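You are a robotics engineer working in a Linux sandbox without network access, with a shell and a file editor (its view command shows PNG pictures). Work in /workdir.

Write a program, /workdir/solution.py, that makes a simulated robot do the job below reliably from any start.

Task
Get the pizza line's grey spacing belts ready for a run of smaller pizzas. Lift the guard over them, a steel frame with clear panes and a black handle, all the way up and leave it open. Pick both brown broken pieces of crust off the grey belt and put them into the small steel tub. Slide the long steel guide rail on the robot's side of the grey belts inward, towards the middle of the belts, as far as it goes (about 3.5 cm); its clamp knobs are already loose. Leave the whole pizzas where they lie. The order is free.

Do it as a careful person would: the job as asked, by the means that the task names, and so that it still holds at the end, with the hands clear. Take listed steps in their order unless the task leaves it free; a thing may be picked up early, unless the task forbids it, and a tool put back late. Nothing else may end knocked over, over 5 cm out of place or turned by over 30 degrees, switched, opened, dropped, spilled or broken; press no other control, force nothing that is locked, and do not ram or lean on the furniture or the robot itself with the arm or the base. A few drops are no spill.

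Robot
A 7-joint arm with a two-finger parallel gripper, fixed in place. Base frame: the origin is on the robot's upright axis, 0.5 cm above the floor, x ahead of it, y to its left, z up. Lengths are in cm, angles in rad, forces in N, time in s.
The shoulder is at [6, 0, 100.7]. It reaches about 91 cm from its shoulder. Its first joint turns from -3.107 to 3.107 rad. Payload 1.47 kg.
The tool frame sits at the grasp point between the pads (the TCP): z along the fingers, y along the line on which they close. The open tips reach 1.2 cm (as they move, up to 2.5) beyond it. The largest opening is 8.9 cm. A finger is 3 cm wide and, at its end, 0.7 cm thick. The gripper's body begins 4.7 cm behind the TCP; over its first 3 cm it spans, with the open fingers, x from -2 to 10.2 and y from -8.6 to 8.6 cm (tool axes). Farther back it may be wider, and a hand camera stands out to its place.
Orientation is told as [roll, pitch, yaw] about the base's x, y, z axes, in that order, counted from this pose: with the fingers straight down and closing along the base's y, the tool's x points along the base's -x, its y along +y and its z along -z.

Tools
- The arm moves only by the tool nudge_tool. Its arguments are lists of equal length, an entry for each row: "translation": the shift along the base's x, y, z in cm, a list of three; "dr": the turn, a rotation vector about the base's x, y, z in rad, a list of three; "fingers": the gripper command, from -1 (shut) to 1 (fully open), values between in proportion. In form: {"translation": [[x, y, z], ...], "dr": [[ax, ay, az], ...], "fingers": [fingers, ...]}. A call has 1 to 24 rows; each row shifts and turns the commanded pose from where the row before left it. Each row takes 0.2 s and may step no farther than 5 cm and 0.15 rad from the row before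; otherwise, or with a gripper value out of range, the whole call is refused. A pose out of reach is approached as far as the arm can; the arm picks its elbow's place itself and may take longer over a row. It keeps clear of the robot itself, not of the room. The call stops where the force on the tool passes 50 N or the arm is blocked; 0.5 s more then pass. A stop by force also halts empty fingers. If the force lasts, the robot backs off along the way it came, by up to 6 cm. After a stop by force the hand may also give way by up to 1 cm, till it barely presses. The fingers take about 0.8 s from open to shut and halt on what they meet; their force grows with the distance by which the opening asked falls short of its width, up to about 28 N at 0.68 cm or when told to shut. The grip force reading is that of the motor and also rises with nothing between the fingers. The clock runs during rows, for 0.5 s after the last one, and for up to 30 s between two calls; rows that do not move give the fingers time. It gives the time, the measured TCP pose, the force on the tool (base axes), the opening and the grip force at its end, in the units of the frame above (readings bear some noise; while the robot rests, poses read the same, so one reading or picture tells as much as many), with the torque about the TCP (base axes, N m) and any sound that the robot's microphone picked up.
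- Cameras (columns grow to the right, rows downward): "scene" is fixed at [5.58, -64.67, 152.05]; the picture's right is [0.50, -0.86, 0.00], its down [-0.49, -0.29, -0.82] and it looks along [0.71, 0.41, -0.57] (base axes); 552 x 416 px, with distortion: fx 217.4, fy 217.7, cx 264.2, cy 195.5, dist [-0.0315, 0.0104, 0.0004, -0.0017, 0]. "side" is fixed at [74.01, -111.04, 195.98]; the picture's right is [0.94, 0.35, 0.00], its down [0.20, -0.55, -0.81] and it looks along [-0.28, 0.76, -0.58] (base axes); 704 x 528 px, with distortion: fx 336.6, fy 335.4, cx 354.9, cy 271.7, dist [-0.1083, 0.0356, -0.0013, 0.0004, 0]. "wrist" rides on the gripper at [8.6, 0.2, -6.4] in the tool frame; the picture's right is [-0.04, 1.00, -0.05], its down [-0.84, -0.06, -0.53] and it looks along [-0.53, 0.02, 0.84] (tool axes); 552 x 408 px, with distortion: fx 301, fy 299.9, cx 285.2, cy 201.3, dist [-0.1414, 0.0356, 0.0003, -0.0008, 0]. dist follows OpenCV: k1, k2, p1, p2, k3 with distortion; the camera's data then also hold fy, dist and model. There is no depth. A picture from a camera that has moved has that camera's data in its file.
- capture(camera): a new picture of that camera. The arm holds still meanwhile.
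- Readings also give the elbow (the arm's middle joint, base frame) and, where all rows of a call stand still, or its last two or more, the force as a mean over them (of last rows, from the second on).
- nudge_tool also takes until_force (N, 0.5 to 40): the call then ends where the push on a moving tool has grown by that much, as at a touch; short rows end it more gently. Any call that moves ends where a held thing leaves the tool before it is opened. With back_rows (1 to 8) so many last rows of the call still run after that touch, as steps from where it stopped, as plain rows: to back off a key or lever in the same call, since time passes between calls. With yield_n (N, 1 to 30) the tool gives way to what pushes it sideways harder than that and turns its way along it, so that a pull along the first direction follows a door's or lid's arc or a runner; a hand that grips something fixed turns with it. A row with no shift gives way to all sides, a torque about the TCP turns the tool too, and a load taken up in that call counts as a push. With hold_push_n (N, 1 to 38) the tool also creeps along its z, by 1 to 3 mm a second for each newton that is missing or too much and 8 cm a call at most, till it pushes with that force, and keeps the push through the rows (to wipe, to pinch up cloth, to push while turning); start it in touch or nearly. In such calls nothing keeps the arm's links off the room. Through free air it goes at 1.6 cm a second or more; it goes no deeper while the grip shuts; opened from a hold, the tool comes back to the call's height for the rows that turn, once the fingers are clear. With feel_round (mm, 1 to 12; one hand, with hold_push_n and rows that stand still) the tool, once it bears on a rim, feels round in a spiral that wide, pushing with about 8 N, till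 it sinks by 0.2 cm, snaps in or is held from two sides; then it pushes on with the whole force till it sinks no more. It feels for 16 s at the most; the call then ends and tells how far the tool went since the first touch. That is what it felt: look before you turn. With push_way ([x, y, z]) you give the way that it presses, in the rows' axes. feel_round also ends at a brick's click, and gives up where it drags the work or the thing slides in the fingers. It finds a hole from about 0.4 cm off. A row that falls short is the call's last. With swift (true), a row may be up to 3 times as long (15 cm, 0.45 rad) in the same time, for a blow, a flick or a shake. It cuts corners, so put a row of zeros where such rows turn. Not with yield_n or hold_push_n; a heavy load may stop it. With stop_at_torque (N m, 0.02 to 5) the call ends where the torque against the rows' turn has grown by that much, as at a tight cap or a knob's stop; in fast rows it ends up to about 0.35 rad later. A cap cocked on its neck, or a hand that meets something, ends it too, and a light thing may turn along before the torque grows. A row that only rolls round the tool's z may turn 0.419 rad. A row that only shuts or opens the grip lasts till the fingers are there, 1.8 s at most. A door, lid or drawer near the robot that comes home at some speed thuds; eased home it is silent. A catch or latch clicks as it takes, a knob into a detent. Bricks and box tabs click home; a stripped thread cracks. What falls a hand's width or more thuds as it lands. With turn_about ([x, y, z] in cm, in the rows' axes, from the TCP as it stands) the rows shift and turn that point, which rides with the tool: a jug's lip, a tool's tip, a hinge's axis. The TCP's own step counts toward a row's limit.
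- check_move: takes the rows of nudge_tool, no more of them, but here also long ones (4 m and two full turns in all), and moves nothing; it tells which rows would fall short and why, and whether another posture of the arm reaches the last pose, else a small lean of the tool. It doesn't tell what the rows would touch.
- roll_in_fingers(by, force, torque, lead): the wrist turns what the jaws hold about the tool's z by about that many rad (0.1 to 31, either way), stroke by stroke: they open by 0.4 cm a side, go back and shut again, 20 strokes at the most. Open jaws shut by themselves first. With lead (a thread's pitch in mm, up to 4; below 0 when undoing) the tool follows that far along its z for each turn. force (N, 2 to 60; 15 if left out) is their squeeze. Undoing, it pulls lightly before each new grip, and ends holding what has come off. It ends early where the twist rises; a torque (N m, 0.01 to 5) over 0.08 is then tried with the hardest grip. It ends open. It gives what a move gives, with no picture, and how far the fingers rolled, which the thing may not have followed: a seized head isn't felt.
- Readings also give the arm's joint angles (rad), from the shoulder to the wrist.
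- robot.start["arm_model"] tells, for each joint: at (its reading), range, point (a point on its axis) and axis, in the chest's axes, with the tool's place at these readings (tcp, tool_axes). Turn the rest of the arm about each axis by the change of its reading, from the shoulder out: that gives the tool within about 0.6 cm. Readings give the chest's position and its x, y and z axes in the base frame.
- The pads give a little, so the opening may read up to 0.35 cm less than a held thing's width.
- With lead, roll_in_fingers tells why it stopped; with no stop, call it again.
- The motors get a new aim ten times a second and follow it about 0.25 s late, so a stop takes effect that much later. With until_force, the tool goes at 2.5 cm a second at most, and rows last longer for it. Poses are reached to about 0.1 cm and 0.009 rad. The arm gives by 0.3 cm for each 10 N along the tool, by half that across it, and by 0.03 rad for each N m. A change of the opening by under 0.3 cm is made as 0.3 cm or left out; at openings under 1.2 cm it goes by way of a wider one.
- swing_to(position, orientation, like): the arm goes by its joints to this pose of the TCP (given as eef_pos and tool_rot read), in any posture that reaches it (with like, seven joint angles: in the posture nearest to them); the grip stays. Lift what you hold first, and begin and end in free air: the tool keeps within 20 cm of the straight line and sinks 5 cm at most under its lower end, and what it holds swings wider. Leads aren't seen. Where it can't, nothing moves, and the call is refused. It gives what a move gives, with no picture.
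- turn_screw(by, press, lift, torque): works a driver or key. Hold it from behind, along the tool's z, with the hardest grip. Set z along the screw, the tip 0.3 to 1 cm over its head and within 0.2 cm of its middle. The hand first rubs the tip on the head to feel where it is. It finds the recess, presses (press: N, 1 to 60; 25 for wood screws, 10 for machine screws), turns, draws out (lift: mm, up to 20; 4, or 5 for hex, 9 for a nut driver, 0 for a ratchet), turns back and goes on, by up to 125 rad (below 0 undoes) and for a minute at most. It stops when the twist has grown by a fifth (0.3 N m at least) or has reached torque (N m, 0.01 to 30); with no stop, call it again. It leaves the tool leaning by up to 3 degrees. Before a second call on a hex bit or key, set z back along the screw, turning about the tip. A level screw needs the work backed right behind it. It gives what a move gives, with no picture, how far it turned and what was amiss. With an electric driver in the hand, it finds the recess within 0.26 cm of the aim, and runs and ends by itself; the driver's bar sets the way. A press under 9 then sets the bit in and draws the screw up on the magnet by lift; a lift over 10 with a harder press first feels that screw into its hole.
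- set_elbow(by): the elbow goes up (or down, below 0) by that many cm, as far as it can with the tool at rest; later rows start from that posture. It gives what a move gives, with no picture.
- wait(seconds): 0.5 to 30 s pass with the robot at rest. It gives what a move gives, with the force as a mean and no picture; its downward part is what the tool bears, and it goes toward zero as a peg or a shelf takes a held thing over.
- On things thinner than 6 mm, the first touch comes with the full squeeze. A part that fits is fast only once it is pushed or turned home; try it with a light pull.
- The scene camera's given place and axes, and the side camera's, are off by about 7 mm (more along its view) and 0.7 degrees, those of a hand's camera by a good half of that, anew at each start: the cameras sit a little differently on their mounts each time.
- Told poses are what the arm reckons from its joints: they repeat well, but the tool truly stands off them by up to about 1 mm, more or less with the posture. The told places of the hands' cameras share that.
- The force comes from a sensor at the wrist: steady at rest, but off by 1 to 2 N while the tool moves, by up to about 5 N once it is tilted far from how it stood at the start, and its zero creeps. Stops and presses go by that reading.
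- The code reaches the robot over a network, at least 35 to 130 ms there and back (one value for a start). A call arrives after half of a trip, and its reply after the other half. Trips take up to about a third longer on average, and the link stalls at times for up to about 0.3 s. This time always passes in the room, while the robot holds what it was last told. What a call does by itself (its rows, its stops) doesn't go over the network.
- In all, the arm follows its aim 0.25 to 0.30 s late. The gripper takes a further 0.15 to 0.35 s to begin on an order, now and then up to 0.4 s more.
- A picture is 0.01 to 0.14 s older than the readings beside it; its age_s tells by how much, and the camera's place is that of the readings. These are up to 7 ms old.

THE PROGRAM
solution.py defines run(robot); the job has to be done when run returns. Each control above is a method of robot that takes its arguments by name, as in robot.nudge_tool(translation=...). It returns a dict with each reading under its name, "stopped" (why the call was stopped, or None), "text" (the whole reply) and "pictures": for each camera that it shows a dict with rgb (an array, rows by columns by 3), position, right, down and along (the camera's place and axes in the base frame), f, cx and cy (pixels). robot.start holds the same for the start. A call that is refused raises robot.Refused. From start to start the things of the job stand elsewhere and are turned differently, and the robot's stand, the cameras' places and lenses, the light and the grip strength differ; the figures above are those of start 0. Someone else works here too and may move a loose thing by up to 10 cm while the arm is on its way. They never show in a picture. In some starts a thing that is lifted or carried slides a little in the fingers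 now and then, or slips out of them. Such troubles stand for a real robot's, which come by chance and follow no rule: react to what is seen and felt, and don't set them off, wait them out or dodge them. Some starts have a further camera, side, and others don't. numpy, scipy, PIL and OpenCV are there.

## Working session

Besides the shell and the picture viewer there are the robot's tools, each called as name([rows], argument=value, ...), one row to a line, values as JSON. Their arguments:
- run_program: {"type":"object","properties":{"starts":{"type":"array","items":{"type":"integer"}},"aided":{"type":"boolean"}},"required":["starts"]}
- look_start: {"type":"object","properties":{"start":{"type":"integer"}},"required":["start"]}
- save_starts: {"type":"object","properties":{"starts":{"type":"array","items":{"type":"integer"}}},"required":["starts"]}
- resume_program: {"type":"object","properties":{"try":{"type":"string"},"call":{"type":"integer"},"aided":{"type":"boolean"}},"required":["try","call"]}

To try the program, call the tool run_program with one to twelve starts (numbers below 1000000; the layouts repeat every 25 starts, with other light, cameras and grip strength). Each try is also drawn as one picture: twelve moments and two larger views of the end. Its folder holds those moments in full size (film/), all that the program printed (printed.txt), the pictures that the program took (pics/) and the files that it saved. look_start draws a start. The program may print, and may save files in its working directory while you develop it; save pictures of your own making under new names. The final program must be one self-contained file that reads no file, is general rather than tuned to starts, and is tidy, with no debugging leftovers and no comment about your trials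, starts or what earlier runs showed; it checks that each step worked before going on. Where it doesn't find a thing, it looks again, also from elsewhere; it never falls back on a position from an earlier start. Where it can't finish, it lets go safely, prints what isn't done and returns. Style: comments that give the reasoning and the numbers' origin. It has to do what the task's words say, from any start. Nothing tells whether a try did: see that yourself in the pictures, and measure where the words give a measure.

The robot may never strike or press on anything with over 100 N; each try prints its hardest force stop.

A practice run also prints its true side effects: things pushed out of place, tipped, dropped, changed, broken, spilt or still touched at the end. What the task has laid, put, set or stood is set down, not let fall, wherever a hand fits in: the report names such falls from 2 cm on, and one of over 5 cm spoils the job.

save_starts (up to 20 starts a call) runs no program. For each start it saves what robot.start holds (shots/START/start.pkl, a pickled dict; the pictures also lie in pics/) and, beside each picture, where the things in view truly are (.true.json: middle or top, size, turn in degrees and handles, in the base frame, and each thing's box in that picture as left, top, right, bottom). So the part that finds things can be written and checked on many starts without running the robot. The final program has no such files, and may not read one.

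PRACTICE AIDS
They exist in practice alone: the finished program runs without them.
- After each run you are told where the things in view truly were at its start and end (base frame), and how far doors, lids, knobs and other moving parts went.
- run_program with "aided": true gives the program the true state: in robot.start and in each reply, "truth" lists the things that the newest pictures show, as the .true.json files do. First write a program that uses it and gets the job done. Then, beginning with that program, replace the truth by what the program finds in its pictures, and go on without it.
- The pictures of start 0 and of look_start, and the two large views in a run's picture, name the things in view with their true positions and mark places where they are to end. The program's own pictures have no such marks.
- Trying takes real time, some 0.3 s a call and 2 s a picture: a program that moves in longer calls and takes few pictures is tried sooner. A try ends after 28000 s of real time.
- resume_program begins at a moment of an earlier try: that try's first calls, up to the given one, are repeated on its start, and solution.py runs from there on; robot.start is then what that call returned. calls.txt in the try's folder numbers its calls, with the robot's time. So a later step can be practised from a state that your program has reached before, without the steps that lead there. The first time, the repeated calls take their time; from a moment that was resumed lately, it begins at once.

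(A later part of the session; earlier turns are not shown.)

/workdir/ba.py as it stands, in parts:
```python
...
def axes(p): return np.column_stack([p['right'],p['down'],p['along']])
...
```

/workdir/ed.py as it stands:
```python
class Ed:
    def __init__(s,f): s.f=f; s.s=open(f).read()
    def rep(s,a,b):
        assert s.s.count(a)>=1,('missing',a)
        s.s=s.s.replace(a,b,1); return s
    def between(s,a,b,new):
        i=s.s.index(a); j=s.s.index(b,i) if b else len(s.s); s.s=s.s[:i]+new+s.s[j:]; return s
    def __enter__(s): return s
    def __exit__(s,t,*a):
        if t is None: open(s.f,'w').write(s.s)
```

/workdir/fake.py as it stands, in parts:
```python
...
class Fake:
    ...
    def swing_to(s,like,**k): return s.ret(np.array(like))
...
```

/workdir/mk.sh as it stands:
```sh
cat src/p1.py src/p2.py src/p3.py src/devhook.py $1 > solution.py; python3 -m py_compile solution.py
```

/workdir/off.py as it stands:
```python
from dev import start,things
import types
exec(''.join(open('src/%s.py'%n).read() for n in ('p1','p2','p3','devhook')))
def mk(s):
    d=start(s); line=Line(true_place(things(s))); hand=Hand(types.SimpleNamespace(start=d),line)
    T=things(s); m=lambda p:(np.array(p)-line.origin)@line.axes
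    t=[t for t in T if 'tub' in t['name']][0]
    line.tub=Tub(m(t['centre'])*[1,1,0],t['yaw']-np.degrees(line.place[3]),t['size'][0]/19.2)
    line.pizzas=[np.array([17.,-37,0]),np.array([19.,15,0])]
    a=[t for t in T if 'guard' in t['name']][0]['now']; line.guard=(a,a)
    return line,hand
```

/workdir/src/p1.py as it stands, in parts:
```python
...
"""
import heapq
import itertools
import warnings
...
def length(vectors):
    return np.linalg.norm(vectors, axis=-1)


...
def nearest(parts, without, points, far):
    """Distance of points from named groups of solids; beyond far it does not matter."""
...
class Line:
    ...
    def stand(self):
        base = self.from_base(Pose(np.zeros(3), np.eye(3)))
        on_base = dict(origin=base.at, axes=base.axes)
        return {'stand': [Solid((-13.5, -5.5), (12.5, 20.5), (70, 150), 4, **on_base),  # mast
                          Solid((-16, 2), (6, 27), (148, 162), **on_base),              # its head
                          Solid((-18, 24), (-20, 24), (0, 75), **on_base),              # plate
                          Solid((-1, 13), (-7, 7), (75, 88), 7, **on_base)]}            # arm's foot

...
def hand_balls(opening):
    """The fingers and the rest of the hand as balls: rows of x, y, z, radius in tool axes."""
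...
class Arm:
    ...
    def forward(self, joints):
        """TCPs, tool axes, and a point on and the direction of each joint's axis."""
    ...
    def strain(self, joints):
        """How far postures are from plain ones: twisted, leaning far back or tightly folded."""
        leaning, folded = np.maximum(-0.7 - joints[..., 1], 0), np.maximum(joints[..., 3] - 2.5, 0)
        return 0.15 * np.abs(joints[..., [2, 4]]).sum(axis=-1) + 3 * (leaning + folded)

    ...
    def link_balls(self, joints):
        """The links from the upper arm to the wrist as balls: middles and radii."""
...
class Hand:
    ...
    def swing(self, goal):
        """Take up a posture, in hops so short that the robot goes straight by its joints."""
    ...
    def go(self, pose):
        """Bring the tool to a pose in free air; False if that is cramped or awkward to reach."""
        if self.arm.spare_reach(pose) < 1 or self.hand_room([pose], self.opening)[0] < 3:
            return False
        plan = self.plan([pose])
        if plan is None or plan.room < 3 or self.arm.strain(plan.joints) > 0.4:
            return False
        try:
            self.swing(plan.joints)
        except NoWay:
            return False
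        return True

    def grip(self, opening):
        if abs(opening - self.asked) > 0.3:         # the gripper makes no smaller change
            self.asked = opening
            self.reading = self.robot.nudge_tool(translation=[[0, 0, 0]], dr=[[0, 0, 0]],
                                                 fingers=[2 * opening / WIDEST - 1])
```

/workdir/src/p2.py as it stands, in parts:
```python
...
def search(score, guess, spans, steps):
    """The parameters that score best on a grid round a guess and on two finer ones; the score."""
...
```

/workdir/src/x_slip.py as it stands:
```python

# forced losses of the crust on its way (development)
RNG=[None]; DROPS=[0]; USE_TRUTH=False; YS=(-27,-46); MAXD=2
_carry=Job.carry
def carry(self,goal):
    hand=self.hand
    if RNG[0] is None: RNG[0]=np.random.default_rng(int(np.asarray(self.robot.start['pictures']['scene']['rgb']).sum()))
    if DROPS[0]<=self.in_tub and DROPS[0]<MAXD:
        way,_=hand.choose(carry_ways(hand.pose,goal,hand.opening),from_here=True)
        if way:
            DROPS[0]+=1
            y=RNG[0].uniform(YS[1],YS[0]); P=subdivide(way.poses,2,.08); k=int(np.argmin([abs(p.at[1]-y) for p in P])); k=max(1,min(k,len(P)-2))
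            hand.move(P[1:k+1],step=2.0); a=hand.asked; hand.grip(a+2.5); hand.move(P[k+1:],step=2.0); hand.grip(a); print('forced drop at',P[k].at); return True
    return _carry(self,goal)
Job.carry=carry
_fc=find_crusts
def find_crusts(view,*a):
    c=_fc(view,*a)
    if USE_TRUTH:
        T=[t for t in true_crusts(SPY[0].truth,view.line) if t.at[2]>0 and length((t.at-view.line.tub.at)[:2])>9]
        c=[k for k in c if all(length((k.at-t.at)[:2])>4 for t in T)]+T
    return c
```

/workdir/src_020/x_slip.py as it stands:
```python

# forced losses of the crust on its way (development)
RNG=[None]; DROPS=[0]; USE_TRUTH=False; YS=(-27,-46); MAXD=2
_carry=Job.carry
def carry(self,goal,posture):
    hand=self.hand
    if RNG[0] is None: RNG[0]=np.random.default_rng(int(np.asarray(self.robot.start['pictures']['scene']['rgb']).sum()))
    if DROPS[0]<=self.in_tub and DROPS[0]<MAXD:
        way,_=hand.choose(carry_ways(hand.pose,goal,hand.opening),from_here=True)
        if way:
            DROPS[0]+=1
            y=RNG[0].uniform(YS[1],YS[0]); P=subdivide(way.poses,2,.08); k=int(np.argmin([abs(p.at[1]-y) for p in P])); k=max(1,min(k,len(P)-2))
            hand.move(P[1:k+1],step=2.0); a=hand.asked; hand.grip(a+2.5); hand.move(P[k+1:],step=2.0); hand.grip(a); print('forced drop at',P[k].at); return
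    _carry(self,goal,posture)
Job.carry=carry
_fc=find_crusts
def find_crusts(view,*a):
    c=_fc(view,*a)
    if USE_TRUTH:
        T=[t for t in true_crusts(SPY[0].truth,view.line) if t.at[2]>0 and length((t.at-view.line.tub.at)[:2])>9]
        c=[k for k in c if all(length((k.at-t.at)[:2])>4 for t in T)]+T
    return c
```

run_program(starts=[419,444,469,494,518,513])

```text
start 419: the program ran to its end; ended at 233 s after 115 calls; force stops 0; side effects: none; picture: runs/021_start419/film.png
truly, at the start (base frame, cm): guard lid middle [92.3, 12.0, 115.3], turned to -0.0 degrees (shut 0.0, open 52.0); piece of crust middle [56.2, -28.7, 90.6]; scrap tub middle [14.8, -64.0, 93.8], turned 59.0 degrees; piece of crust middle [63.0, -37.4, 90.5]; aisle side guide rail middle [76.5, 11.2, 96.8], slid to 0.0 (shut 0.0, open 3.5); aisle side entry clamp knob middle [54.9, -12.1, 106.7], turned to 180.0 degrees (shut 0.0, open 180.0)
truly, at the end (base frame, cm): guard lid middle [99.9, 5.2, 158.7], turned to 52.0 degrees (shut 0.0, open 52.0); piece of crust middle [13.2, -64.6, 91.0]; scrap tub middle [14.8, -64.0, 93.8], turned 59.0 degrees; piece of crust middle [15.0, -65.5, 91.6]; aisle side guide rail middle [79.1, 8.8, 96.8], slid to 3.5 (shut 0.0, open 3.5)
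truly, parts that move: guard lid turns from 0 (shut) to 52 (open) degrees: -0 at the start, -0 to 52 on the way, 52 at the end; aisle side guide rail slides from 0 (shut) to 35 (open) mm: 0 at the start, 0 to 35 on the way, 35 at the end; aisle side entry clamp knob turns from 0 (shut) to 180 (open) degrees: 180 at the start, 180 to 180 on the way, 180 at the end; second air knob turns from 0 (shut) to 270 (open) degrees: 180 at the start, 180 to 180 on the way, 180 at the end; first air knob turns from 0 (shut) to 270 (open) degrees: 180 at the start, 180 to 180 on the way, 180 at the end
REFUSED swing_to [ 1.32 -0.07 -0.04  1.46 -2.22  2.1  -0.53]
TROUBLE 31 no room for the arm there
cpu 27 t 232.6 calls 114

start 444: the program ran to its end; ended at 235 s after 115 calls; force stops 0; side effects: none; picture: runs/021_start444/film.png
truly, at the start (base frame, cm): guard lid middle [92.3, 12.0, 115.3], turned to -0.0 degrees (shut 0.0, open 52.0); piece of crust middle [56.2, -28.7, 90.6]; scrap tub middle [14.8, -64.0, 93.8], turned 59.0 degrees; piece of crust middle [63.0, -37.4, 90.5]; aisle side guide rail middle [76.5, 11.2, 96.8], slid to 0.0 (shut 0.0, open 3.5); aisle side entry clamp knob middle [54.9, -12.1, 106.7], turned to 180.0 degrees (shut 0.0, open 180.0)
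truly, at the end (base frame, cm): guard lid middle [99.9, 5.2, 158.7], turned to 52.0 degrees (shut 0.0, open 52.0); piece of crust middle [13.4, -64.7, 91.0]; scrap tub middle [14.8, -64.0, 93.8], turned 59.0 degrees; piece of crust middle [15.1, -65.6, 91.8]; aisle side guide rail middle [79.1, 8.8, 96.8], slid to 3.5 (shut 0.0, open 3.5)
truly, parts that move: guard lid turns from 0 (shut) to 52 (open) degrees: -0 at the start, -0 to 52 on the way, 52 at the end; aisle side guide rail slides from 0 (shut) to 35 (open) mm: 0 at the start, 0 to 35 on the way, 35 at the end; aisle side entry clamp knob turns from 0 (shut) to 180 (open) degrees: 180 at the start, 180 to 180 on the way, 180 at the end; second air knob turns from 0 (shut) to 270 (open) degrees: 180 at the start, 180 to 180 on the way, 180 at the end; first air knob turns from 0 (shut) to 270 (open) degrees: 180 at the start, 180 to 180 on the way, 180 at the end
REFUSED swing_to [ 1.32 -0.1   0.01  1.48 -2.25  2.13 -0.57]
TROUBLE 33 no room for the arm there
REFUSED swing_to [ 1.36 -0.69 -0.01  2.24 -2.38  1.86 -0.32]
TROUBLE 34 no room for the arm there
cpu 28 t 235.1 calls 113

start 469: the program ran to its end; ended at 233 s after 114 calls; force stops 0; side effects: none; picture: runs/021_start469/film.png
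truly, at the start (base frame, cm): guard lid middle [92.3, 12.0, 115.3], turned to -0.0 degrees (shut 0.0, open 52.0); piece of crust middle [56.2, -28.7, 90.6]; scrap tub middle [14.8, -64.0, 93.8], turned 59.0 degrees; piece of crust middle [63.0, -37.4, 90.5]; aisle side guide rail middle [76.5, 11.2, 96.8], slid to 0.0 (shut 0.0, open 3.5); aisle side entry clamp knob middle [54.9, -12.1, 106.7], turned to 180.0 degrees (shut 0.0, open 180.0)
truly, at the end (base frame, cm): guard lid middle [99.9, 5.2, 158.7], turned to 52.0 degrees (shut 0.0, open 52.0); piece of crust middle [13.0, -64.8, 91.0]; scrap tub middle [14.8, -64.0, 93.8], turned 59.0 degrees; piece of crust middle [11.0, -65.4, 91.6]; aisle side guide rail middle [79.1, 8.8, 96.8], slid to 3.5 (shut 0.0, open 3.5)
truly, parts that move: guard lid turns from 0 (shut) to 52 (open) degrees: -0 at the start, -0 to 52 on the way, 52 at the end; aisle side guide rail slides from 0 (shut) to 35 (open) mm: 0 at the start, 0 to 35 on the way, 35 at the end; aisle side entry clamp knob turns from 0 (shut) to 180 (open) degrees: 180 at the start, 180 to 180 on the way, 180 at the end; second air knob turns from 0 (shut) to 270 (open) degrees: 180 at the start, 180 to 180 on the way, 180 at the end; first air knob turns from 0 (shut) to 270 (open) degrees: 180 at the start, 180 to 180 on the way, 180 at the end
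REFUSED swing_to [ 1.24 -0.14  0.04  1.61 -2.17  2.14 -0.44]
TROUBLE 33 no room for the arm there
cpu 29 t 233.2 calls 113

start 494: the program ran to its end; ended at 241 s after 113 calls; force stops 0; side effects: none; picture: runs/021_start494/film.png
truly, at the start (base frame, cm): guard lid middle [92.3, 12.0, 115.3], turned to -0.0 degrees (shut 0.0, open 52.0); piece of crust middle [56.2, -28.7, 90.6]; scrap tub middle [14.8, -64.0, 93.8], turned 59.0 degrees; piece of crust middle [63.0, -37.4, 90.5]; aisle side guide rail middle [76.5, 11.2, 96.8], slid to 0.0 (shut 0.0, open 3.5); aisle side entry clamp knob middle [54.9, -12.1, 106.7], turned to 180.0 degrees (shut 0.0, open 180.0)
truly, at the end (base frame, cm): guard lid middle [99.9, 5.2, 158.7], turned to 52.0 degrees (shut 0.0, open 52.0); piece of crust middle [13.6, -65.0, 91.0]; scrap tub middle [14.8, -64.0, 93.8], turned 59.0 degrees; piece of crust middle [13.9, -62.7, 92.1]; aisle side guide rail middle [79.1, 8.8, 96.8], slid to 3.5 (shut 0.0, open 3.5)
truly, parts that move: guard lid turns from 0 (shut) to 52 (open) degrees: -0 at the start, -0 to 52 on the way, 52 at the end; aisle side guide rail slides from 0 (shut) to 35 (open) mm: 0 at the start, 0 to 35 on the way, 35 at the end; aisle side entry clamp knob turns from 0 (shut) to 180 (open) degrees: 180 at the start, 180 to 180 on the way, 180 at the end; second air knob turns from 0 (shut) to 270 (open) degrees: 180 at the start, 180 to 180 on the way, 180 at the end; first air knob turns from 0 (shut) to 270 (open) degrees: 180 at the start, 180 to 180 on the way, 180 at the end; cabinet side entry clamp knob turns from 0 (shut) to 180 (open) degrees: 0 at the start, 0 to 0 on the way, 0 at the end
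REFUSED swing_to [ 1.36 -0.16 -0.03  1.59 -2.22  2.16 -0.51]
TROUBLE 34 no room for the arm there
cpu 30 t 240.5 calls 112

start 518: the program ran to its end; ended at 202 s after 98 calls; force stops 0; side effects: none; picture: runs/021_start518/film.png
truly, at the start (base frame, cm): guard lid middle [62.2, 98.8, 120.3], turned to 6.7 degrees (shut 0.0, open 52.0); piece of crust middle [67.4, 44.5, 89.6]; scrap tub middle [69.1, -10.7, 93.0], turned 32.0 degrees; piece of crust middle [78.5, 43.4, 89.6]; aisle side guide rail middle [52.9, 86.9, 95.8], slid to 0.0 (shut 0.0, open 3.5)
truly, at the end (base frame, cm): guard lid middle [73.4, 99.6, 157.8], turned to 52.0 degrees (shut 0.0, open 52.0); piece of crust middle [68.2, -12.2, 90.1]; scrap tub middle [69.1, -10.7, 93.0], turned 32.0 degrees; piece of crust middle [70.7, -12.0, 90.6]; aisle side guide rail middle [56.4, 87.1, 95.8], slid to 3.5 (shut 0.0, open 3.5)
truly, parts that move: guard lid turns from 0 (shut) to 52 (open) degrees: 6.7 at the start, 6.7 to 52 on the way, 52 at the end; aisle side guide rail slides from 0 (shut) to 35 (open) mm: 0 at the start, 0 to 35 on the way, 35 at the end; aisle side entry clamp knob turns from 0 (shut) to 180 (open) degrees: 180 at the start, 180 to 180 on the way, 180 at the end; first air knob turns from 0 (shut) to 270 (open) degrees: 180 at the start, 180 to 180 on the way, 180 at the end; second air knob turns from 0 (shut) to 270 (open) degrees: 180 at the start, 180 to 180 on the way, 180 at the end; cabinet side entry clamp knob turns from 0 (shut) to 180 (open) degrees: 0 at the start, 0 to 0 on the way, 0 at the end
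cpu 19 t 201.9 calls 98

start 513: the program ran to its end; ended at 233 s after 112 calls; force stops 0; side effects: none; picture: runs/021_start513/film.png
truly, at the start (base frame, cm): guard lid middle [106.7, 11.5, 115.1], turned to -0.0 degrees (shut 0.0, open 52.0); piece of crust middle [70.0, -28.8, 90.4]; scrap tub middle [33.0, -72.8, 93.6], turned 44.0 degrees; piece of crust middle [76.8, -37.6, 90.3]; aisle side guide rail middle [90.9, 10.8, 96.5], slid to 0.0 (shut 0.0, open 3.5)
truly, at the end (base frame, cm): guard lid middle [114.2, 4.5, 158.5], turned to 52.0 degrees (shut 0.0, open 52.0); piece of crust middle [32.6, -72.6, 90.8]; scrap tub middle [33.0, -72.8, 93.6], turned 44.0 degrees; piece of crust middle [33.2, -74.5, 91.8]; aisle side guide rail middle [93.5, 8.5, 96.5], slid to 3.5 (shut 0.0, open 3.5)
truly, parts that move: guard lid turns from 0 (shut) to 52 (open) degrees: -0 at the start, -0 to 52 on the way, 52 at the end; aisle side guide rail slides from 0 (shut) to 35 (open) mm: 0 at the start, 0 to 35 on the way, 35 at the end; aisle side entry clamp knob turns from 0 (shut) to 180 (open) degrees: 180 at the start, 180 to 180 on the way, 180 at the end; first air knob turns from 0 (shut) to 270 (open) degrees: 180 at the start, 180 to 180 on the way, 180 at the end; second air knob turns from 0 (shut) to 270 (open) degrees: 180 at the start, 180 to 180 on the way, 180 at the end; cabinet side entry clamp knob turns from 0 (shut) to 180 (open) degrees: 0 at the start, 0 to 0 on the way, 0 at the end; crumb drawer slides from 0 (shut) to 740 (open) mm: 0 at the start, 0 to 0 on the way, 0 at the end
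TROUBLE 45 the crust is not between the fingers
Trying again: the crust is not between the fingers.
picked at [ 11.76 -39.77   2.1 ] 177 6.4 2.7
cpu 25 t 232.7 calls 112
```

```bash
cd /workdir && cat > t49.py <<'EOF'
from off import *
import glob,re
line,hand=mk(19); arm=hand.arm
ok=[];bad=[]
for f in glob.glob('runs/*/spy.txt'):
    for l in open(f):
        m=re.search(r'REFUSED swing_to.*\[(.*)\]',l)
        if m: bad.append(np.array(m[1].split(),float))
        m=re.search(r'^\d+ swing_to.* q\[([^\]]*)\]',l)
        if m: ok.append(np.array(m[1].split(),float))
ok=np.array([o for o in ok if len(o)==7]);bad=np.array([b for b in bad if len(b)==7])
def feat(q):
    at,ax,pts,_=arm.forward(q); B=np.vstack(hand_balls(2.5)); H=at[:,None]+B[:,:3]@ax.transpose(0,2,1)
    M,r=arm.link_balls(q); front=B[:,2]>-13
    D=length(H[:,front,None]-M[:,None])-B[front,3][:,None]-r
    S=nearest(line.stand(),(),H,60.)-B[:,3]; SL=nearest(line.stand(),(),M,60.)-r
    return np.c_[D[:,:,:15].min((1,2)),S.min(1),SL.min(1),at@line.axes.T+line.origin]
fb,fo=feat(bad),feat(ok)
for q,f in zip(bad,fb): print(q,f)
print(len(ok),np.percentile(fo[:,:3],(0,.3,1,5),axis=0).T)
print(ok[(ok[:,5]>1.85)&(ok[:,6]<0.3)&(ok[:,6]>-1.5)])
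EOF
OMP_NUM_THREADS=1 python3 t49.py; sed -n 26,42p runs/021_start444/spy.txt | cut -c1-170
```

```text
[-0.82 -0.11  0.16  1.58  1.37  0.21 -1.12] [  7.7   39.65  10.43  53.17 -38.54 144.56]
[ 1.78 -0.33 -0.02  2.34 -1.84  2.48  0.09] [  5.64  15.91   3.27  22.69  22.35 133.84]
[ 1.32 -0.1   0.01  1.48 -2.25  2.13 -0.57] [  8.08  16.27   3.61  30.76  19.65 158.64]
[ 1.36 -0.69 -0.01  2.24 -2.38  1.86 -0.32] [  7.86  12.1    5.85  27.92  14.97 153.69]
[ 1.32 -0.07 -0.04  1.46 -2.22  2.1  -0.53] [  8.06  18.5    5.25  33.07  20.07 157.92]
[ 1.36 -0.16 -0.03  1.59 -2.22  2.16 -0.51] [  7.93  15.9    4.03  31.1   18.51 156.63]
[-0.05 -1.18 -0.3   2.45 -0.67  0.02 -0.05] [  7.63  12.4    5.84  32.37 -12.81 145.96]
[ 1.24 -0.14  0.04  1.61 -2.17  2.14 -0.44] [  7.98  18.01   5.41  32.91  19.25 154.99]
2251 [[ 5.49  6.65  6.89  7.18]
 [ 3.28  4.28  6.51 12.05]
 [-0.13  1.23  2.89  3.58]]
[[ 1.76 -0.79  0.23  1.19 -2.02  1.87 -0.85]
 [ 1.26 -0.49 -0.76  1.22 -0.35  1.98 -1.38]
 [ 1.65 -0.32  0.07  2.13 -1.4   2.35  0.25]
 [ 1.31 -0.14  0.1   1.68 -1.27  2.24  0.04]
 [ 1.22 -0.1   0.12  1.57 -1.73  2.16 -0.24]
 [ 1.13 -0.07  0.14  1.45 -2.2   2.09 -0.52]
 [ 1.2  -0.35  0.07  1.83 -2.28  1.95 -0.38]
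 [ 1.14 -0.31 -0.02  1.97 -2.38  2.03 -0.33]
 [ 1.56 -0.12 -0.01  1.76 -1.65  2.1  -0.17]
 [ 1.44  0.07 -0.05  1.59 -2.33  1.94 -0.77]
 [ 1.35 -0.06 -0.06  1.45 -2.22  2.1  -0.53]
 [ 1.34 -0.35 -0.05  1.82 -2.29  1.97 -0.39]
 [ 1.15 -0.31 -0.02  1.97 -2.38  2.03 -0.33]
 [ 1.51 -0.19 -0.1   1.92 -1.25  2.3   0.27]
 [ 1.42 -0.13 -0.07  1.69 -1.74  2.2  -0.13]
 [ 1.31 -0.07 -0.02  1.46 -2.22  2.1  -0.53]
 [ 1.24 -0.35  0.03  1.83 -2.27  1.94 -0.38]
 [ 1.14 -0.31 -0.02  1.97 -2.38  2.03 -0.33]
 [ 1.4  -0.21  0.03  1.73 -1.75  2.19 -0.04]
 [ 1.24 -0.07  0.04  1.45 -2.21  2.09 -0.52]
 [ 1.24 -0.35  0.04  1.82 -2.27  1.95 -0.39]
 [ 1.14 -0.31 -0.01  1.97 -2.37  2.02 -0.33]
 [ 0.92 -0.37  0.2   2.   -2.3   1.99 -0.32]
 [ 0.96 -0.79 -0.45  1.48 -0.31  2.12 -1.36]
 [ 0.84 -0.08  0.41  1.46 -2.17  2.07 -0.5 ]
 [ 0.76 -0.53 -0.39  1.45 -0.14  1.94 -1.34]
 [ 1.21 -0.09  0.02  1.49 -2.19  2.06 -0.48]
 [ 1.16 -0.09  0.06  1.48 -2.18  2.06 -0.47]
 [ 1.43 -0.09 -0.06  1.46 -2.25  1.94 -0.65]
 [ 1.35 -0.09 -0.11  1.48 -2.2   2.07 -0.5 ]
 [ 1.27 -0.05 -0.17  1.65 -2.09  1.93 -0.28]
 [ 1.2  -0.49 -0.36  1.92 -0.87  1.9  -1.24]
 [ 1.23 -0.49 -0.75  1.24 -0.34  1.97 -1.39]
 [ 1.57 -0.32 -0.07  1.19 -1.65  1.88 -1.03]
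 [ 1.17 -0.4  -0.02  2.08 -2.38  2.06 -0.33]
 [ 0.83 -0.33 -0.01  2.15 -2.14  1.94 -0.21]
 [ 1.48  0.31 -0.21  0.71 -2.05  2.1  -0.76]
 [ 1.45  0.18 -0.17  1.26 -1.89  2.13 -0.56]
 [ 0.79 -0.15  0.43  1.6  -2.09  2.09 -0.41]]
25 nudge_tool  t45 p[39.1   6.19 86.1 ] F[-2.8  1.9  0.3] w1.73 g28 q[ 1.25  0.44 -0.35  2.41 -1.    1.53  1.18]
26 nudge_tool  t46 p[39.24  6.12 86.31] F[0.  0.2 0.3] w2.67 g0 q[ 1.25  0.43 -0.36  2.41 -1.    1.53  1.19]
27 nudge_tool {'until_force': 40} t50 p[36.91  8.16 93.36] F[-2.7  0.2 -4.8] w2.75 g2 q[ 1.31  0.17 -0.32  2.44 -0.96  1.7   1.04]
28 nudge_tool  t56 p[ 32.45  12.13 123.6 ] F[ 0.1  1.2 -1.2] w2.73 g1 q[ 1.47 -0.32 -0.13  2.19 -1.28  2.34  0.45]
29 nudge_tool  t61 p[ 35.43   9.12 154.03] F[0.  0.2 0.4] w2.67 g0 q[ 1.58 -0.68 -0.12  1.81 -1.87  1.81 -0.51]
30 nudge_tool  t62 p[ 36.05   8.59 156.48] F[0.2 0.2 0.3] w2.67 g0 q[ 1.59 -0.68 -0.13  1.74 -1.87  1.74 -0.57]
31 nudge_tool {'until_force': 25} t67 p[ 38.85   5.94 166.09] F[1.1 0.  2.7] w2.73 g1 q[ 1.74 -0.56 -0.25  1.25 -1.79  1.51 -0.89]
32 nudge_tool  t69 p[ 28.97   7.77 165.51] F[-0.4  0.4  0.4] w2.67 g0 q[ 1.68 -0.56  0.03  1.32 -1.82  1.75 -0.88]
33 swing_to  t70 p[ 38.33  10.38 155.48] F[0.8 0.4 0.6] w2.67 g0 q[ 1.68 -0.67 -0.19  1.57 -1.64  1.67 -0.83]
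   REFUSED swing_to it found no way there; nothing moved [ 1.32 -0.1   0.01  1.48 -2.25  2.13 -0.57]
      TROUBLE 33 no room for the arm there
34 swing_to  t71 p[ 42.14   9.67 149.8 ] F[0.1 0.3 0.4] w2.67 g0 q[ 1.41 -0.54 -0.21  1.74 -1.71  1.72 -0.63]
   REFUSED swing_to it found no way there; nothing moved [ 1.36 -0.69 -0.01  2.24 -2.38  1.86 -0.32]
      TROUBLE 34 no room for the arm there
35 swing_to  t73 p[ 50.37  10.97 139.8 ] F[0.2 0.2 0.3] w2.67 g0 q[ 1.07 -0.36 -0.21  1.92 -1.72  1.57 -0.55]
36 swing_to  t74 p[ 32.06  17.48 153.79] F[-0.1 -0.2  0.9] w2.67 g0 q[ 0.92 -0.37  0.2   2.   -2.3   1.99 -0.32]
37 capture {'camera': 'wrist'} guard cpu9
```

```bash
cd /workdir && python3 - <<'EOF'
from ed import Ed
with Ed('src/p1.py') as e:
    e.between('''        plan = self.plan([pose])
''','    def grip','''        for _ in range(3):                  # a posture that was refused is not planned again
            plan = self.plan([pose])
            if plan is None or plan.room < 3 or self.arm.strain(plan.joints) > 0.4:
                break
            with contextlib.suppress(NoWay):
                self.swing(plan.joints)
                return True
        return False

''')
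    e.rep("import heapq\n","import contextlib\nimport heapq\n")
EOF
sh mk.sh src/x_slip.py
```

```text
(no output)
```

run_program(starts=[600,608,610,615,619,622,605,617], aided=true)

```text
start 600: the program ran to its end; ended at 301 s after 156 calls; force stops 0; side effects: none; picture: runs/022_start600/film.png
truly, at the start (base frame, cm): guard lid middle [118.7, 14.4, 120.4], turned to 6.3 degrees (shut 0.0, open 52.0); piece of crust middle [81.9, -25.8, 90.1]; scrap tub middle [46.6, -68.0, 93.5], turned -46.0 degrees; piece of crust middle [88.5, -34.7, 90.1]; aisle side guide rail middle [103.6, 13.4, 96.3], slid to 0.0 (shut 0.0, open 3.5)
truly, at the end (base frame, cm): guard lid middle [126.8, 6.7, 158.2], turned to 52.0 degrees (shut 0.0, open 52.0); piece of crust middle [45.0, -68.7, 90.9]; scrap tub middle [46.6, -68.0, 93.5], turned -46.0 degrees; piece of crust middle [47.3, -70.9, 90.5]; aisle side guide rail middle [106.1, 11.0, 96.3], slid to 3.5 (shut 0.0, open 3.5)
truly, parts that move: guard lid turns from 0 (shut) to 52 (open) degrees: 6.3 at the start, 6.3 to 52 on the way, 52 at the end; aisle side guide rail slides from 0 (shut) to 35 (open) mm: 0 at the start, 0 to 35 on the way, 35 at the end; aisle side entry clamp knob turns from 0 (shut) to 180 (open) degrees: 180 at the start, 180 to 180 on the way, 180 at the end; first air knob turns from 0 (shut) to 270 (open) degrees: 180 at the start, 180 to 180 on the way, 180 at the end; second air knob turns from 0 (shut) to 270 (open) degrees: 180 at the start, 180 to 180 on the way, 180 at the end; cabinet side entry clamp knob turns from 0 (shut) to 180 (open) degrees: 0 at the start, 0 to 0 on the way, 0 at the end
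forced drop at [ 11.   -39.58   9.5 ]
TROUBLE 48 the crust is not between the fingers
Trying again: the crust is not between the fingers.
TROUBLE 67 the crust is not between the fingers
Trying again: the crust is not between the fingers.
picked at [ 11.87 -34.53   2.1 ] 162 4.9 2.8
picked at [ 13.02 -39.57   2.1 ] -169 6.6 2.9
forced drop at [ 11.52 -40.02  10.38]
TROUBLE 112 the crust is not between the fingers
Trying again: the crust is not between the fingers.
picked at [ 11.18 -38.29   2.1 ] -169 6.7 2.8
cpu 32 t 301.1 calls 156
place error [-0.18 -0.54  0.01] 0.3

start 608: the program ran to its end; ended at 264 s after 134 calls; force stops 0; side effects: none; picture: runs/022_start608/film.png
truly, at the start (base frame, cm): guard lid middle [114.9, -5.2, 123.9], turned to 8.7 degrees (shut 0.0, open 52.0); piece of crust middle [73.1, -40.1, 91.5]; scrap tub middle [30.6, -74.9, 94.8], turned -56.0 degrees; piece of crust middle [78.4, -49.9, 91.4]; aisle side guide rail middle [100.0, -4.3, 97.7], slid to 0.0 (shut 0.0, open 3.5)
truly, at the end (base frame, cm): guard lid middle [122.0, -14.2, 159.6], turned to 52.0 degrees (shut 0.0, open 52.0); piece of crust middle [30.4, -78.6, 91.9]; scrap tub middle [30.6, -74.9, 94.8], turned -56.0 degrees; piece of crust middle [29.1, -74.5, 92.2]; aisle side guide rail middle [102.1, -7.0, 97.7], slid to 3.5 (shut 0.0, open 3.5)
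truly, parts that move: guard lid turns from 0 (shut) to 52 (open) degrees: 8.7 at the start, 8.7 to 52 on the way, 52 at the end; aisle side guide rail slides from 0 (shut) to 35 (open) mm: 0 at the start, 0 to 35 on the way, 35 at the end; aisle side entry clamp knob turns from 0 (shut) to 180 (open) degrees: 180 at the start, 180 to 180 on the way, 180 at the end; first air knob turns from 0 (shut) to 270 (open) degrees: 180 at the start, 180 to 180 on the way, 180 at the end; second air knob turns from 0 (shut) to 270 (open) degrees: 180 at the start, 180 to 180 on the way, 180 at the end; cabinet side entry clamp knob turns from 0 (shut) to 180 (open) degrees: 0 at the start, 0 to 0 on the way, 0 at the end; crumb drawer slides from 0 (shut) to 740 (open) mm: 0 at the start, 0 to 0 on the way, 0 at the end
forced drop at [ 11.  -33.    9.5]
TROUBLE 49 the crust is not between the fingers
Trying again: the crust is not between the fingers.
picked at [ 12.81 -32.25   2.1 ] 147 7.3 3.3
forced drop at [ 11.   -27.15   8.  ]
TROUBLE 93 the crust is not between the fingers
Trying again: the crust is not between the fingers.
picked at [ 12.72 -26.68   2.1 ] -180 4.9 2.8
cpu 29 t 264.0 calls 134
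place error [-0.21 -0.03  0.07] 0.32

start 610: the program ran to its end; ended at 281 s after 142 calls; force stops 0; side effects: none; picture: runs/022_start610/film.png
truly, at the start (base frame, cm): guard lid middle [115.6, 18.3, 124.3], turned to 9.6 degrees (shut 0.0, open 52.0); piece of crust middle [79.7, -22.7, 91.1]; scrap tub middle [35.9, -62.5, 94.3], turned 136.0 degrees; piece of crust middle [86.4, -31.5, 91.1]; aisle side guide rail middle [100.7, 16.8, 97.3], slid to 0.0 (shut 0.0, open 3.5)
truly, at the end (base frame, cm): guard lid middle [124.0, 10.5, 159.2], turned to 52.0 degrees (shut 0.0, open 52.0); piece of crust middle [34.3, -63.6, 91.5]; scrap tub middle [35.9, -62.5, 94.3], turned 136.0 degrees; piece of crust middle [36.5, -64.0, 91.9]; aisle side guide rail middle [103.3, 14.5, 97.3], slid to 3.5 (shut 0.0, open 3.5)
truly, parts that move: guard lid turns from 0 (shut) to 52 (open) degrees: 9.6 at the start, 9.6 to 52 on the way, 52 at the end; aisle side guide rail slides from 0 (shut) to 35 (open) mm: 0 at the start, 0 to 35 on the way, 35 at the end; aisle side entry clamp knob turns from 0 (shut) to 180 (open) degrees: 180 at the start, 180 to 180 on the way, 180 at the end; first air knob turns from 0 (shut) to 270 (open) degrees: 180 at the start, 180 to 180 on the way, 180 at the end; second air knob turns from 0 (shut) to 270 (open) degrees: 180 at the start, 180 to 180 on the way, 180 at the end; cabinet side entry clamp knob turns from 0 (shut) to 180 (open) degrees: 0 at the start, 0 to 0 on the way, 0 at the end
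forced drop at [ 11.  -42.7   9.5]
TROUBLE 47 the crust is not between the fingers
Trying again: the crust is not between the fingers.
picked at [ 12.39 -41.98   2.1 ] 165 6.5 2.8
forced drop at [ 11.   -43.33   9.5 ]
TROUBLE 96 the crust is not between the fingers
Trying again: the crust is not between the fingers.
picked at [ 11.92 -41.4    2.1 ] 147 4.8 2.7
cpu 32 t 281.3 calls 142
place error [0.15 0.02 0.24] -0.2

start 615: the program ran to its end; ended at 292 s after 140 calls; force stops 0; side effects: none; picture: runs/022_start615/film.png
truly, at the start (base frame, cm): guard lid middle [106.3, 6.1, 120.9], turned to 6.3 degrees (shut 0.0, open 52.0); piece of crust middle [70.2, -34.7, 90.6]; scrap tub middle [25.2, -69.2, 93.8], turned -143.0 degrees; piece of crust middle [76.9, -43.5, 90.5]; aisle side guide rail middle [91.2, 4.9, 96.7], slid to 0.0 (shut 0.0, open 3.5); aisle side entry clamp knob middle [69.2, -18.1, 106.7], turned to 180.0 degrees (shut 0.0, open 180.0)
truly, at the end (base frame, cm): guard lid middle [114.5, -1.5, 158.7], turned to 52.0 degrees (shut 0.0, open 52.0); piece of crust middle [24.2, -68.9, 91.7]; scrap tub middle [25.2, -69.2, 93.8], turned -143.0 degrees; piece of crust middle [23.3, -71.6, 90.9]; aisle side guide rail middle [93.8, 2.5, 96.7], slid to 3.5 (shut 0.0, open 3.5)
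truly, parts that move: guard lid turns from 0 (shut) to 52 (open) degrees: 6.3 at the start, 6.3 to 52 on the way, 52 at the end; aisle side guide rail slides from 0 (shut) to 35 (open) mm: 0 at the start, 0 to 35 on the way, 35 at the end; aisle side entry clamp knob turns from 0 (shut) to 180 (open) degrees: 180 at the start, 180 to 180 on the way, 180 at the end; second air knob turns from 0 (shut) to 270 (open) degrees: 180 at the start, 180 to 180 on the way, 180 at the end; first air knob turns from 0 (shut) to 270 (open) degrees: 180 at the start, 180 to 180 on the way, 180 at the end; cabinet side entry clamp knob turns from 0 (shut) to 180 (open) degrees: 0 at the start, 0 to 0 on the way, 0 at the end
forced drop at [ 11.   -45.73  12.46]
TROUBLE 50 the crust is not between the fingers
Trying again: the crust is not between the fingers.
picked at [ 12.27 -43.75   2.1 ] -171 6.2 2.5
forced drop at [ 10.93 -44.5   10.72]
TROUBLE 98 the crust is not between the fingers
Trying again: the crust is not between the fingers.
picked at [  9.88 -42.42   2.1 ] 167 6.3 2.5
cpu 33 t 291.9 calls 140
place error [-0.1  -0.84  0.38] 0.34

start 619: the program ran to its end; ended at 444 s after 218 calls; force stops 0; side effects: none; picture: runs/022_start619/film.png
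truly, at the start (base frame, cm): guard lid middle [92.3, 12.0, 115.3], turned to -0.0 degrees (shut 0.0, open 52.0); piece of crust middle [56.2, -28.7, 90.6]; scrap tub middle [14.8, -64.0, 93.8], turned 59.0 degrees; piece of crust middle [63.0, -37.4, 90.5]; aisle side guide rail middle [76.5, 11.2, 96.8], slid to 0.0 (shut 0.0, open 3.5); aisle side entry clamp knob middle [54.9, -12.1, 106.7], turned to 180.0 degrees (shut 0.0, open 180.0)
truly, at the end (base frame, cm): guard lid middle [99.9, 5.2, 158.7], turned to 52.0 degrees (shut 0.0, open 52.0); piece of crust middle [15.1, -66.2, 91.7]; scrap tub middle [14.8, -64.0, 93.8], turned 59.0 degrees; piece of crust middle [13.0, -65.1, 90.9]; aisle side guide rail middle [79.1, 8.8, 96.8], slid to 3.5 (shut 0.0, open 3.5)
truly, parts that move: guard lid turns from 0 (shut) to 52 (open) degrees: -0 at the start, -0 to 52 on the way, 52 at the end; aisle side guide rail slides from 0 (shut) to 35 (open) mm: 0 at the start, 0 to 35 on the way, 35 at the end; aisle side entry clamp knob turns from 0 (shut) to 180 (open) degrees: 180 at the start, 180 to 180 on the way, 180 at the end; second air knob turns from 0 (shut) to 270 (open) degrees: 180 at the start, 180 to 180 on the way, 180 at the end; first air knob turns from 0 (shut) to 270 (open) degrees: 180 at the start, 180 to 180 on the way, 180 at the end; cabinet side entry clamp knob turns from 0 (shut) to 180 (open) degrees: 0 at the start, 0 to 0 on the way, 0 at the end
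REFUSED swing_to [ 1.31 -0.1   0.01  1.47 -2.24  2.11 -0.56]
TROUBLE 33 no room for the arm there
REFUSED swing_to [ 1.48 -0.38 -0.17  1.68 -2.    1.82 -0.65]
TROUBLE 54 a move was stopped: stopped in row 7: the held thing left the tool; the commanded pose is now the measured one
Trying again: a move was stopped: stopped in row 7: the held thing left the tool; the commanded pose is now the measured one.
picked at [13.48 -9.12 -0.  ] -138 5.7 3.1
forced drop at [  7.72 -32.94  14.1 ]
TROUBLE 86 the crust is not between the fingers
Trying again: the crust is not between the fingers.
picked at [ 8.95 -4.89 -0.  ] 45 5.3 3.1
TROUBLE 130 a move was stopped: stopped in row 2: the force on the tool changed by as much as was asked; the commanded pose now lies on the row's line, as far along as the tool got
Trying again: a move was stopped: stopped in row 2: the force on the tool changed by as much as was asked; the commanded pose now lies on the row's line, as far along as the tool got.
picked at [ 8.96 -4.89 -0.  ] 45 5.3 3.1
TROUBLE 143 a move was stopped: stopped in row 2: the force on the tool changed by as much as was asked; the commanded pose now lies on the row's line, as far along as the tool got
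Trying again: a move was stopped: stopped in row 2: the force on the tool changed by as much as was asked; the commanded pose now lies on the row's line, as far along as the tool got.
picked at [ 8.92 -4.89 -0.  ] 48 5.2 3.1
forced drop at [ 11.   -31.01  12.  ]
TROUBLE 169 the crust is not between the fingers
Trying again: the crust is not between the fingers.
picked at [ 11.96 -30.34   2.1 ] -180 5.4 3.0
cpu 80 t 444.1 calls 216
place error [-0.02 -0.6   0.46] 0.13

start 622: the program ran to its end; ended at 285 s after 139 calls; force stops 0; side effects: none; picture: runs/022_start622/film.png
truly, at the start (base frame, cm): guard lid middle [115.6, 11.3, 115.5], turned to -0.0 degrees (shut 0.0, open 52.0); piece of crust middle [78.3, -28.3, 90.7]; scrap tub middle [41.2, -71.7, 93.9], turned 116.0 degrees; piece of crust middle [84.8, -37.3, 90.7]; aisle side guide rail middle [99.9, 10.9, 96.9], slid to 0.0 (shut 0.0, open 3.5)
truly, at the end (base frame, cm): guard lid middle [123.0, 4.2, 158.8], turned to 52.0 degrees (shut 0.0, open 52.0); piece of crust middle [37.9, -71.4, 91.1]; scrap tub middle [40.7, -71.4, 93.9], turned 116.0 degrees; piece of crust middle [41.1, -70.2, 91.4]; aisle side guide rail middle [102.4, 8.5, 96.9], slid to 3.5 (shut 0.0, open 3.5)
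truly, parts that move: guard lid turns from 0 (shut) to 52 (open) degrees: -0 at the start, -0 to 52 on the way, 52 at the end; aisle side guide rail slides from 0 (shut) to 35 (open) mm: 0 at the start, 0 to 35 on the way, 35 at the end; aisle side entry clamp knob turns from 0 (shut) to 180 (open) degrees: 180 at the start, 180 to 180 on the way, 180 at the end; first air knob turns from 0 (shut) to 270 (open) degrees: 180 at the start, 180 to 180 on the way, 180 at the end; second air knob turns from 0 (shut) to 270 (open) degrees: 180 at the start, 180 to 180 on the way, 180 at the end; cabinet side entry clamp knob turns from 0 (shut) to 180 (open) degrees: 0 at the start, 0 to 0 on the way, 0 at the end; crumb drawer slides from 0 (shut) to 740 (open) mm: 0 at the start, 0 to 0 on the way, 0 at the end
forced drop at [ 11.   -40.16   9.5 ]
TROUBLE 47 the crust is not between the fingers
Trying again: the crust is not between the fingers.
picked at [ 11.43 -38.64   2.1 ] -178 6.5 2.7
forced drop at [ 11.   -45.03  11.5 ]
TROUBLE 93 the crust is not between the fingers
Trying again: the crust is not between the fingers.
picked at [ 11.11 -40.48   2.1 ] 173 4.7 2.9
cpu 31 t 285.3 calls 139
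place error [ 0.07 -0.47 -0.04] -0.04

start 605: the program ran to its end; ended at 283 s after 138 calls; force stops 0; side effects: none; picture: runs/022_start605/film.png
truly, at the start (base frame, cm): guard lid middle [79.0, 83.8, 124.5], turned to 10.2 degrees (shut 0.0, open 52.0); piece of crust middle [74.1, 29.5, 90.8]; scrap tub middle [68.2, -27.4, 94.1], turned -157.0 degrees; piece of crust middle [84.8, 26.3, 90.8]; aisle side guide rail middle [67.8, 73.9, 97.0], slid to 0.0 (shut 0.0, open 3.5)
truly, at the end (base frame, cm): guard lid middle [90.4, 82.4, 158.9], turned to 52.0 degrees (shut 0.0, open 52.0); piece of crust middle [69.7, -28.7, 91.2]; scrap tub middle [68.2, -27.4, 94.1], turned -157.0 degrees; piece of crust middle [67.8, -27.6, 92.3]; aisle side guide rail middle [71.3, 73.5, 97.0], slid to 3.5 (shut 0.0, open 3.5)
truly, parts that move: guard lid turns from 0 (shut) to 52 (open) degrees: 10.2 at the start, 10.2 to 52 on the way, 52 at the end; aisle side guide rail slides from 0 (shut) to 35 (open) mm: 0 at the start, 0 to 35 on the way, 35 at the end; aisle side entry clamp knob turns from 0 (shut) to 180 (open) degrees: 180 at the start, 180 to 180 on the way, 180 at the end; first air knob turns from 0 (shut) to 270 (open) degrees: 180 at the start, 180 to 180 on the way, 180 at the end; second air knob turns from 0 (shut) to 270 (open) degrees: 180 at the start, 180 to 180 on the way, 180 at the end; cabinet side entry clamp knob turns from 0 (shut) to 180 (open) degrees: 0 at the start, 0 to 0 on the way, 0 at the end
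forced drop at [ 11.   -27.13   9.5 ]
TROUBLE 48 the crust is not between the fingers
Trying again: the crust is not between the fingers.
picked at [ 11.93 -26.06   2.1 ] 176 6.5 2.9
forced drop at [ 11.   -27.19   9.5 ]
TROUBLE 93 the crust is not between the fingers
Trying again: the crust is not between the fingers.
picked at [ 11.93 -25.31   2.1 ] 155 4.8 2.8
cpu 31 t 282.4 calls 138
place error [-0.06 -0.78  0.51] 0.21

start 617: the program ran to its end; ended at 278 s after 133 calls; force stops 0; side effects: none; picture: runs/022_start617/film.png
truly, at the start (base frame, cm): guard lid middle [114.9, 5.4, 114.9], turned to -0.0 degrees (shut 0.0, open 52.0); piece of crust middle [74.4, -31.1, 90.2]; scrap tub middle [31.4, -69.0, 93.5], turned 10.0 degrees; piece of crust middle [80.2, -40.5, 90.1]; aisle side guide rail middle [99.2, 6.3, 96.4], slid to 0.0 (shut 0.0, open 3.5)
truly, at the end (base frame, cm): guard lid middle [121.7, -2.3, 158.3], turned to 52.0 degrees (shut 0.0, open 52.0); piece of crust middle [30.9, -70.7, 90.6]; scrap tub middle [31.4, -69.0, 93.5], turned 10.0 degrees; piece of crust middle [30.3, -67.4, 91.4]; aisle side guide rail middle [101.5, 3.6, 96.4], slid to 3.5 (shut 0.0, open 3.5)
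truly, parts that move: guard lid turns from 0 (shut) to 52 (open) degrees: -0 at the start, -0 to 52 on the way, 52 at the end; aisle side guide rail slides from 0 (shut) to 35 (open) mm: 0 at the start, 0 to 35 on the way, 35 at the end; aisle side entry clamp knob turns from 0 (shut) to 180 (open) degrees: 180 at the start, 180 to 180 on the way, 180 at the end; second air knob turns from 0 (shut) to 270 (open) degrees: 180 at the start, 180 to 180 on the way, 180 at the end; first air knob turns from 0 (shut) to 270 (open) degrees: 180 at the start, 180 to 180 on the way, 180 at the end; cabinet side entry clamp knob turns from 0 (shut) to 180 (open) degrees: 0 at the start, 0 to 0 on the way, 0 at the end; crumb drawer slides from 0 (shut) to 740 (open) mm: 0 at the start, 0 to 0 on the way, 0 at the end
forced drop at [ 11.   -43.33   9.5 ]
TROUBLE 47 the crust is not between the fingers
Trying again: the crust is not between the fingers.
picked at [ 11.94 -41.99   2.1 ] 180 6.6 2.8
forced drop at [ 11.  -36.9   9.5]
TROUBLE 92 the crust is not between the fingers
Trying again: the crust is not between the fingers.
picked at [ 11.91 -35.7    2.1 ] -164 4.8 2.6
cpu 33 t 278.0 calls 133
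place error [ 0.05 -0.77  0.08] -0.17
```

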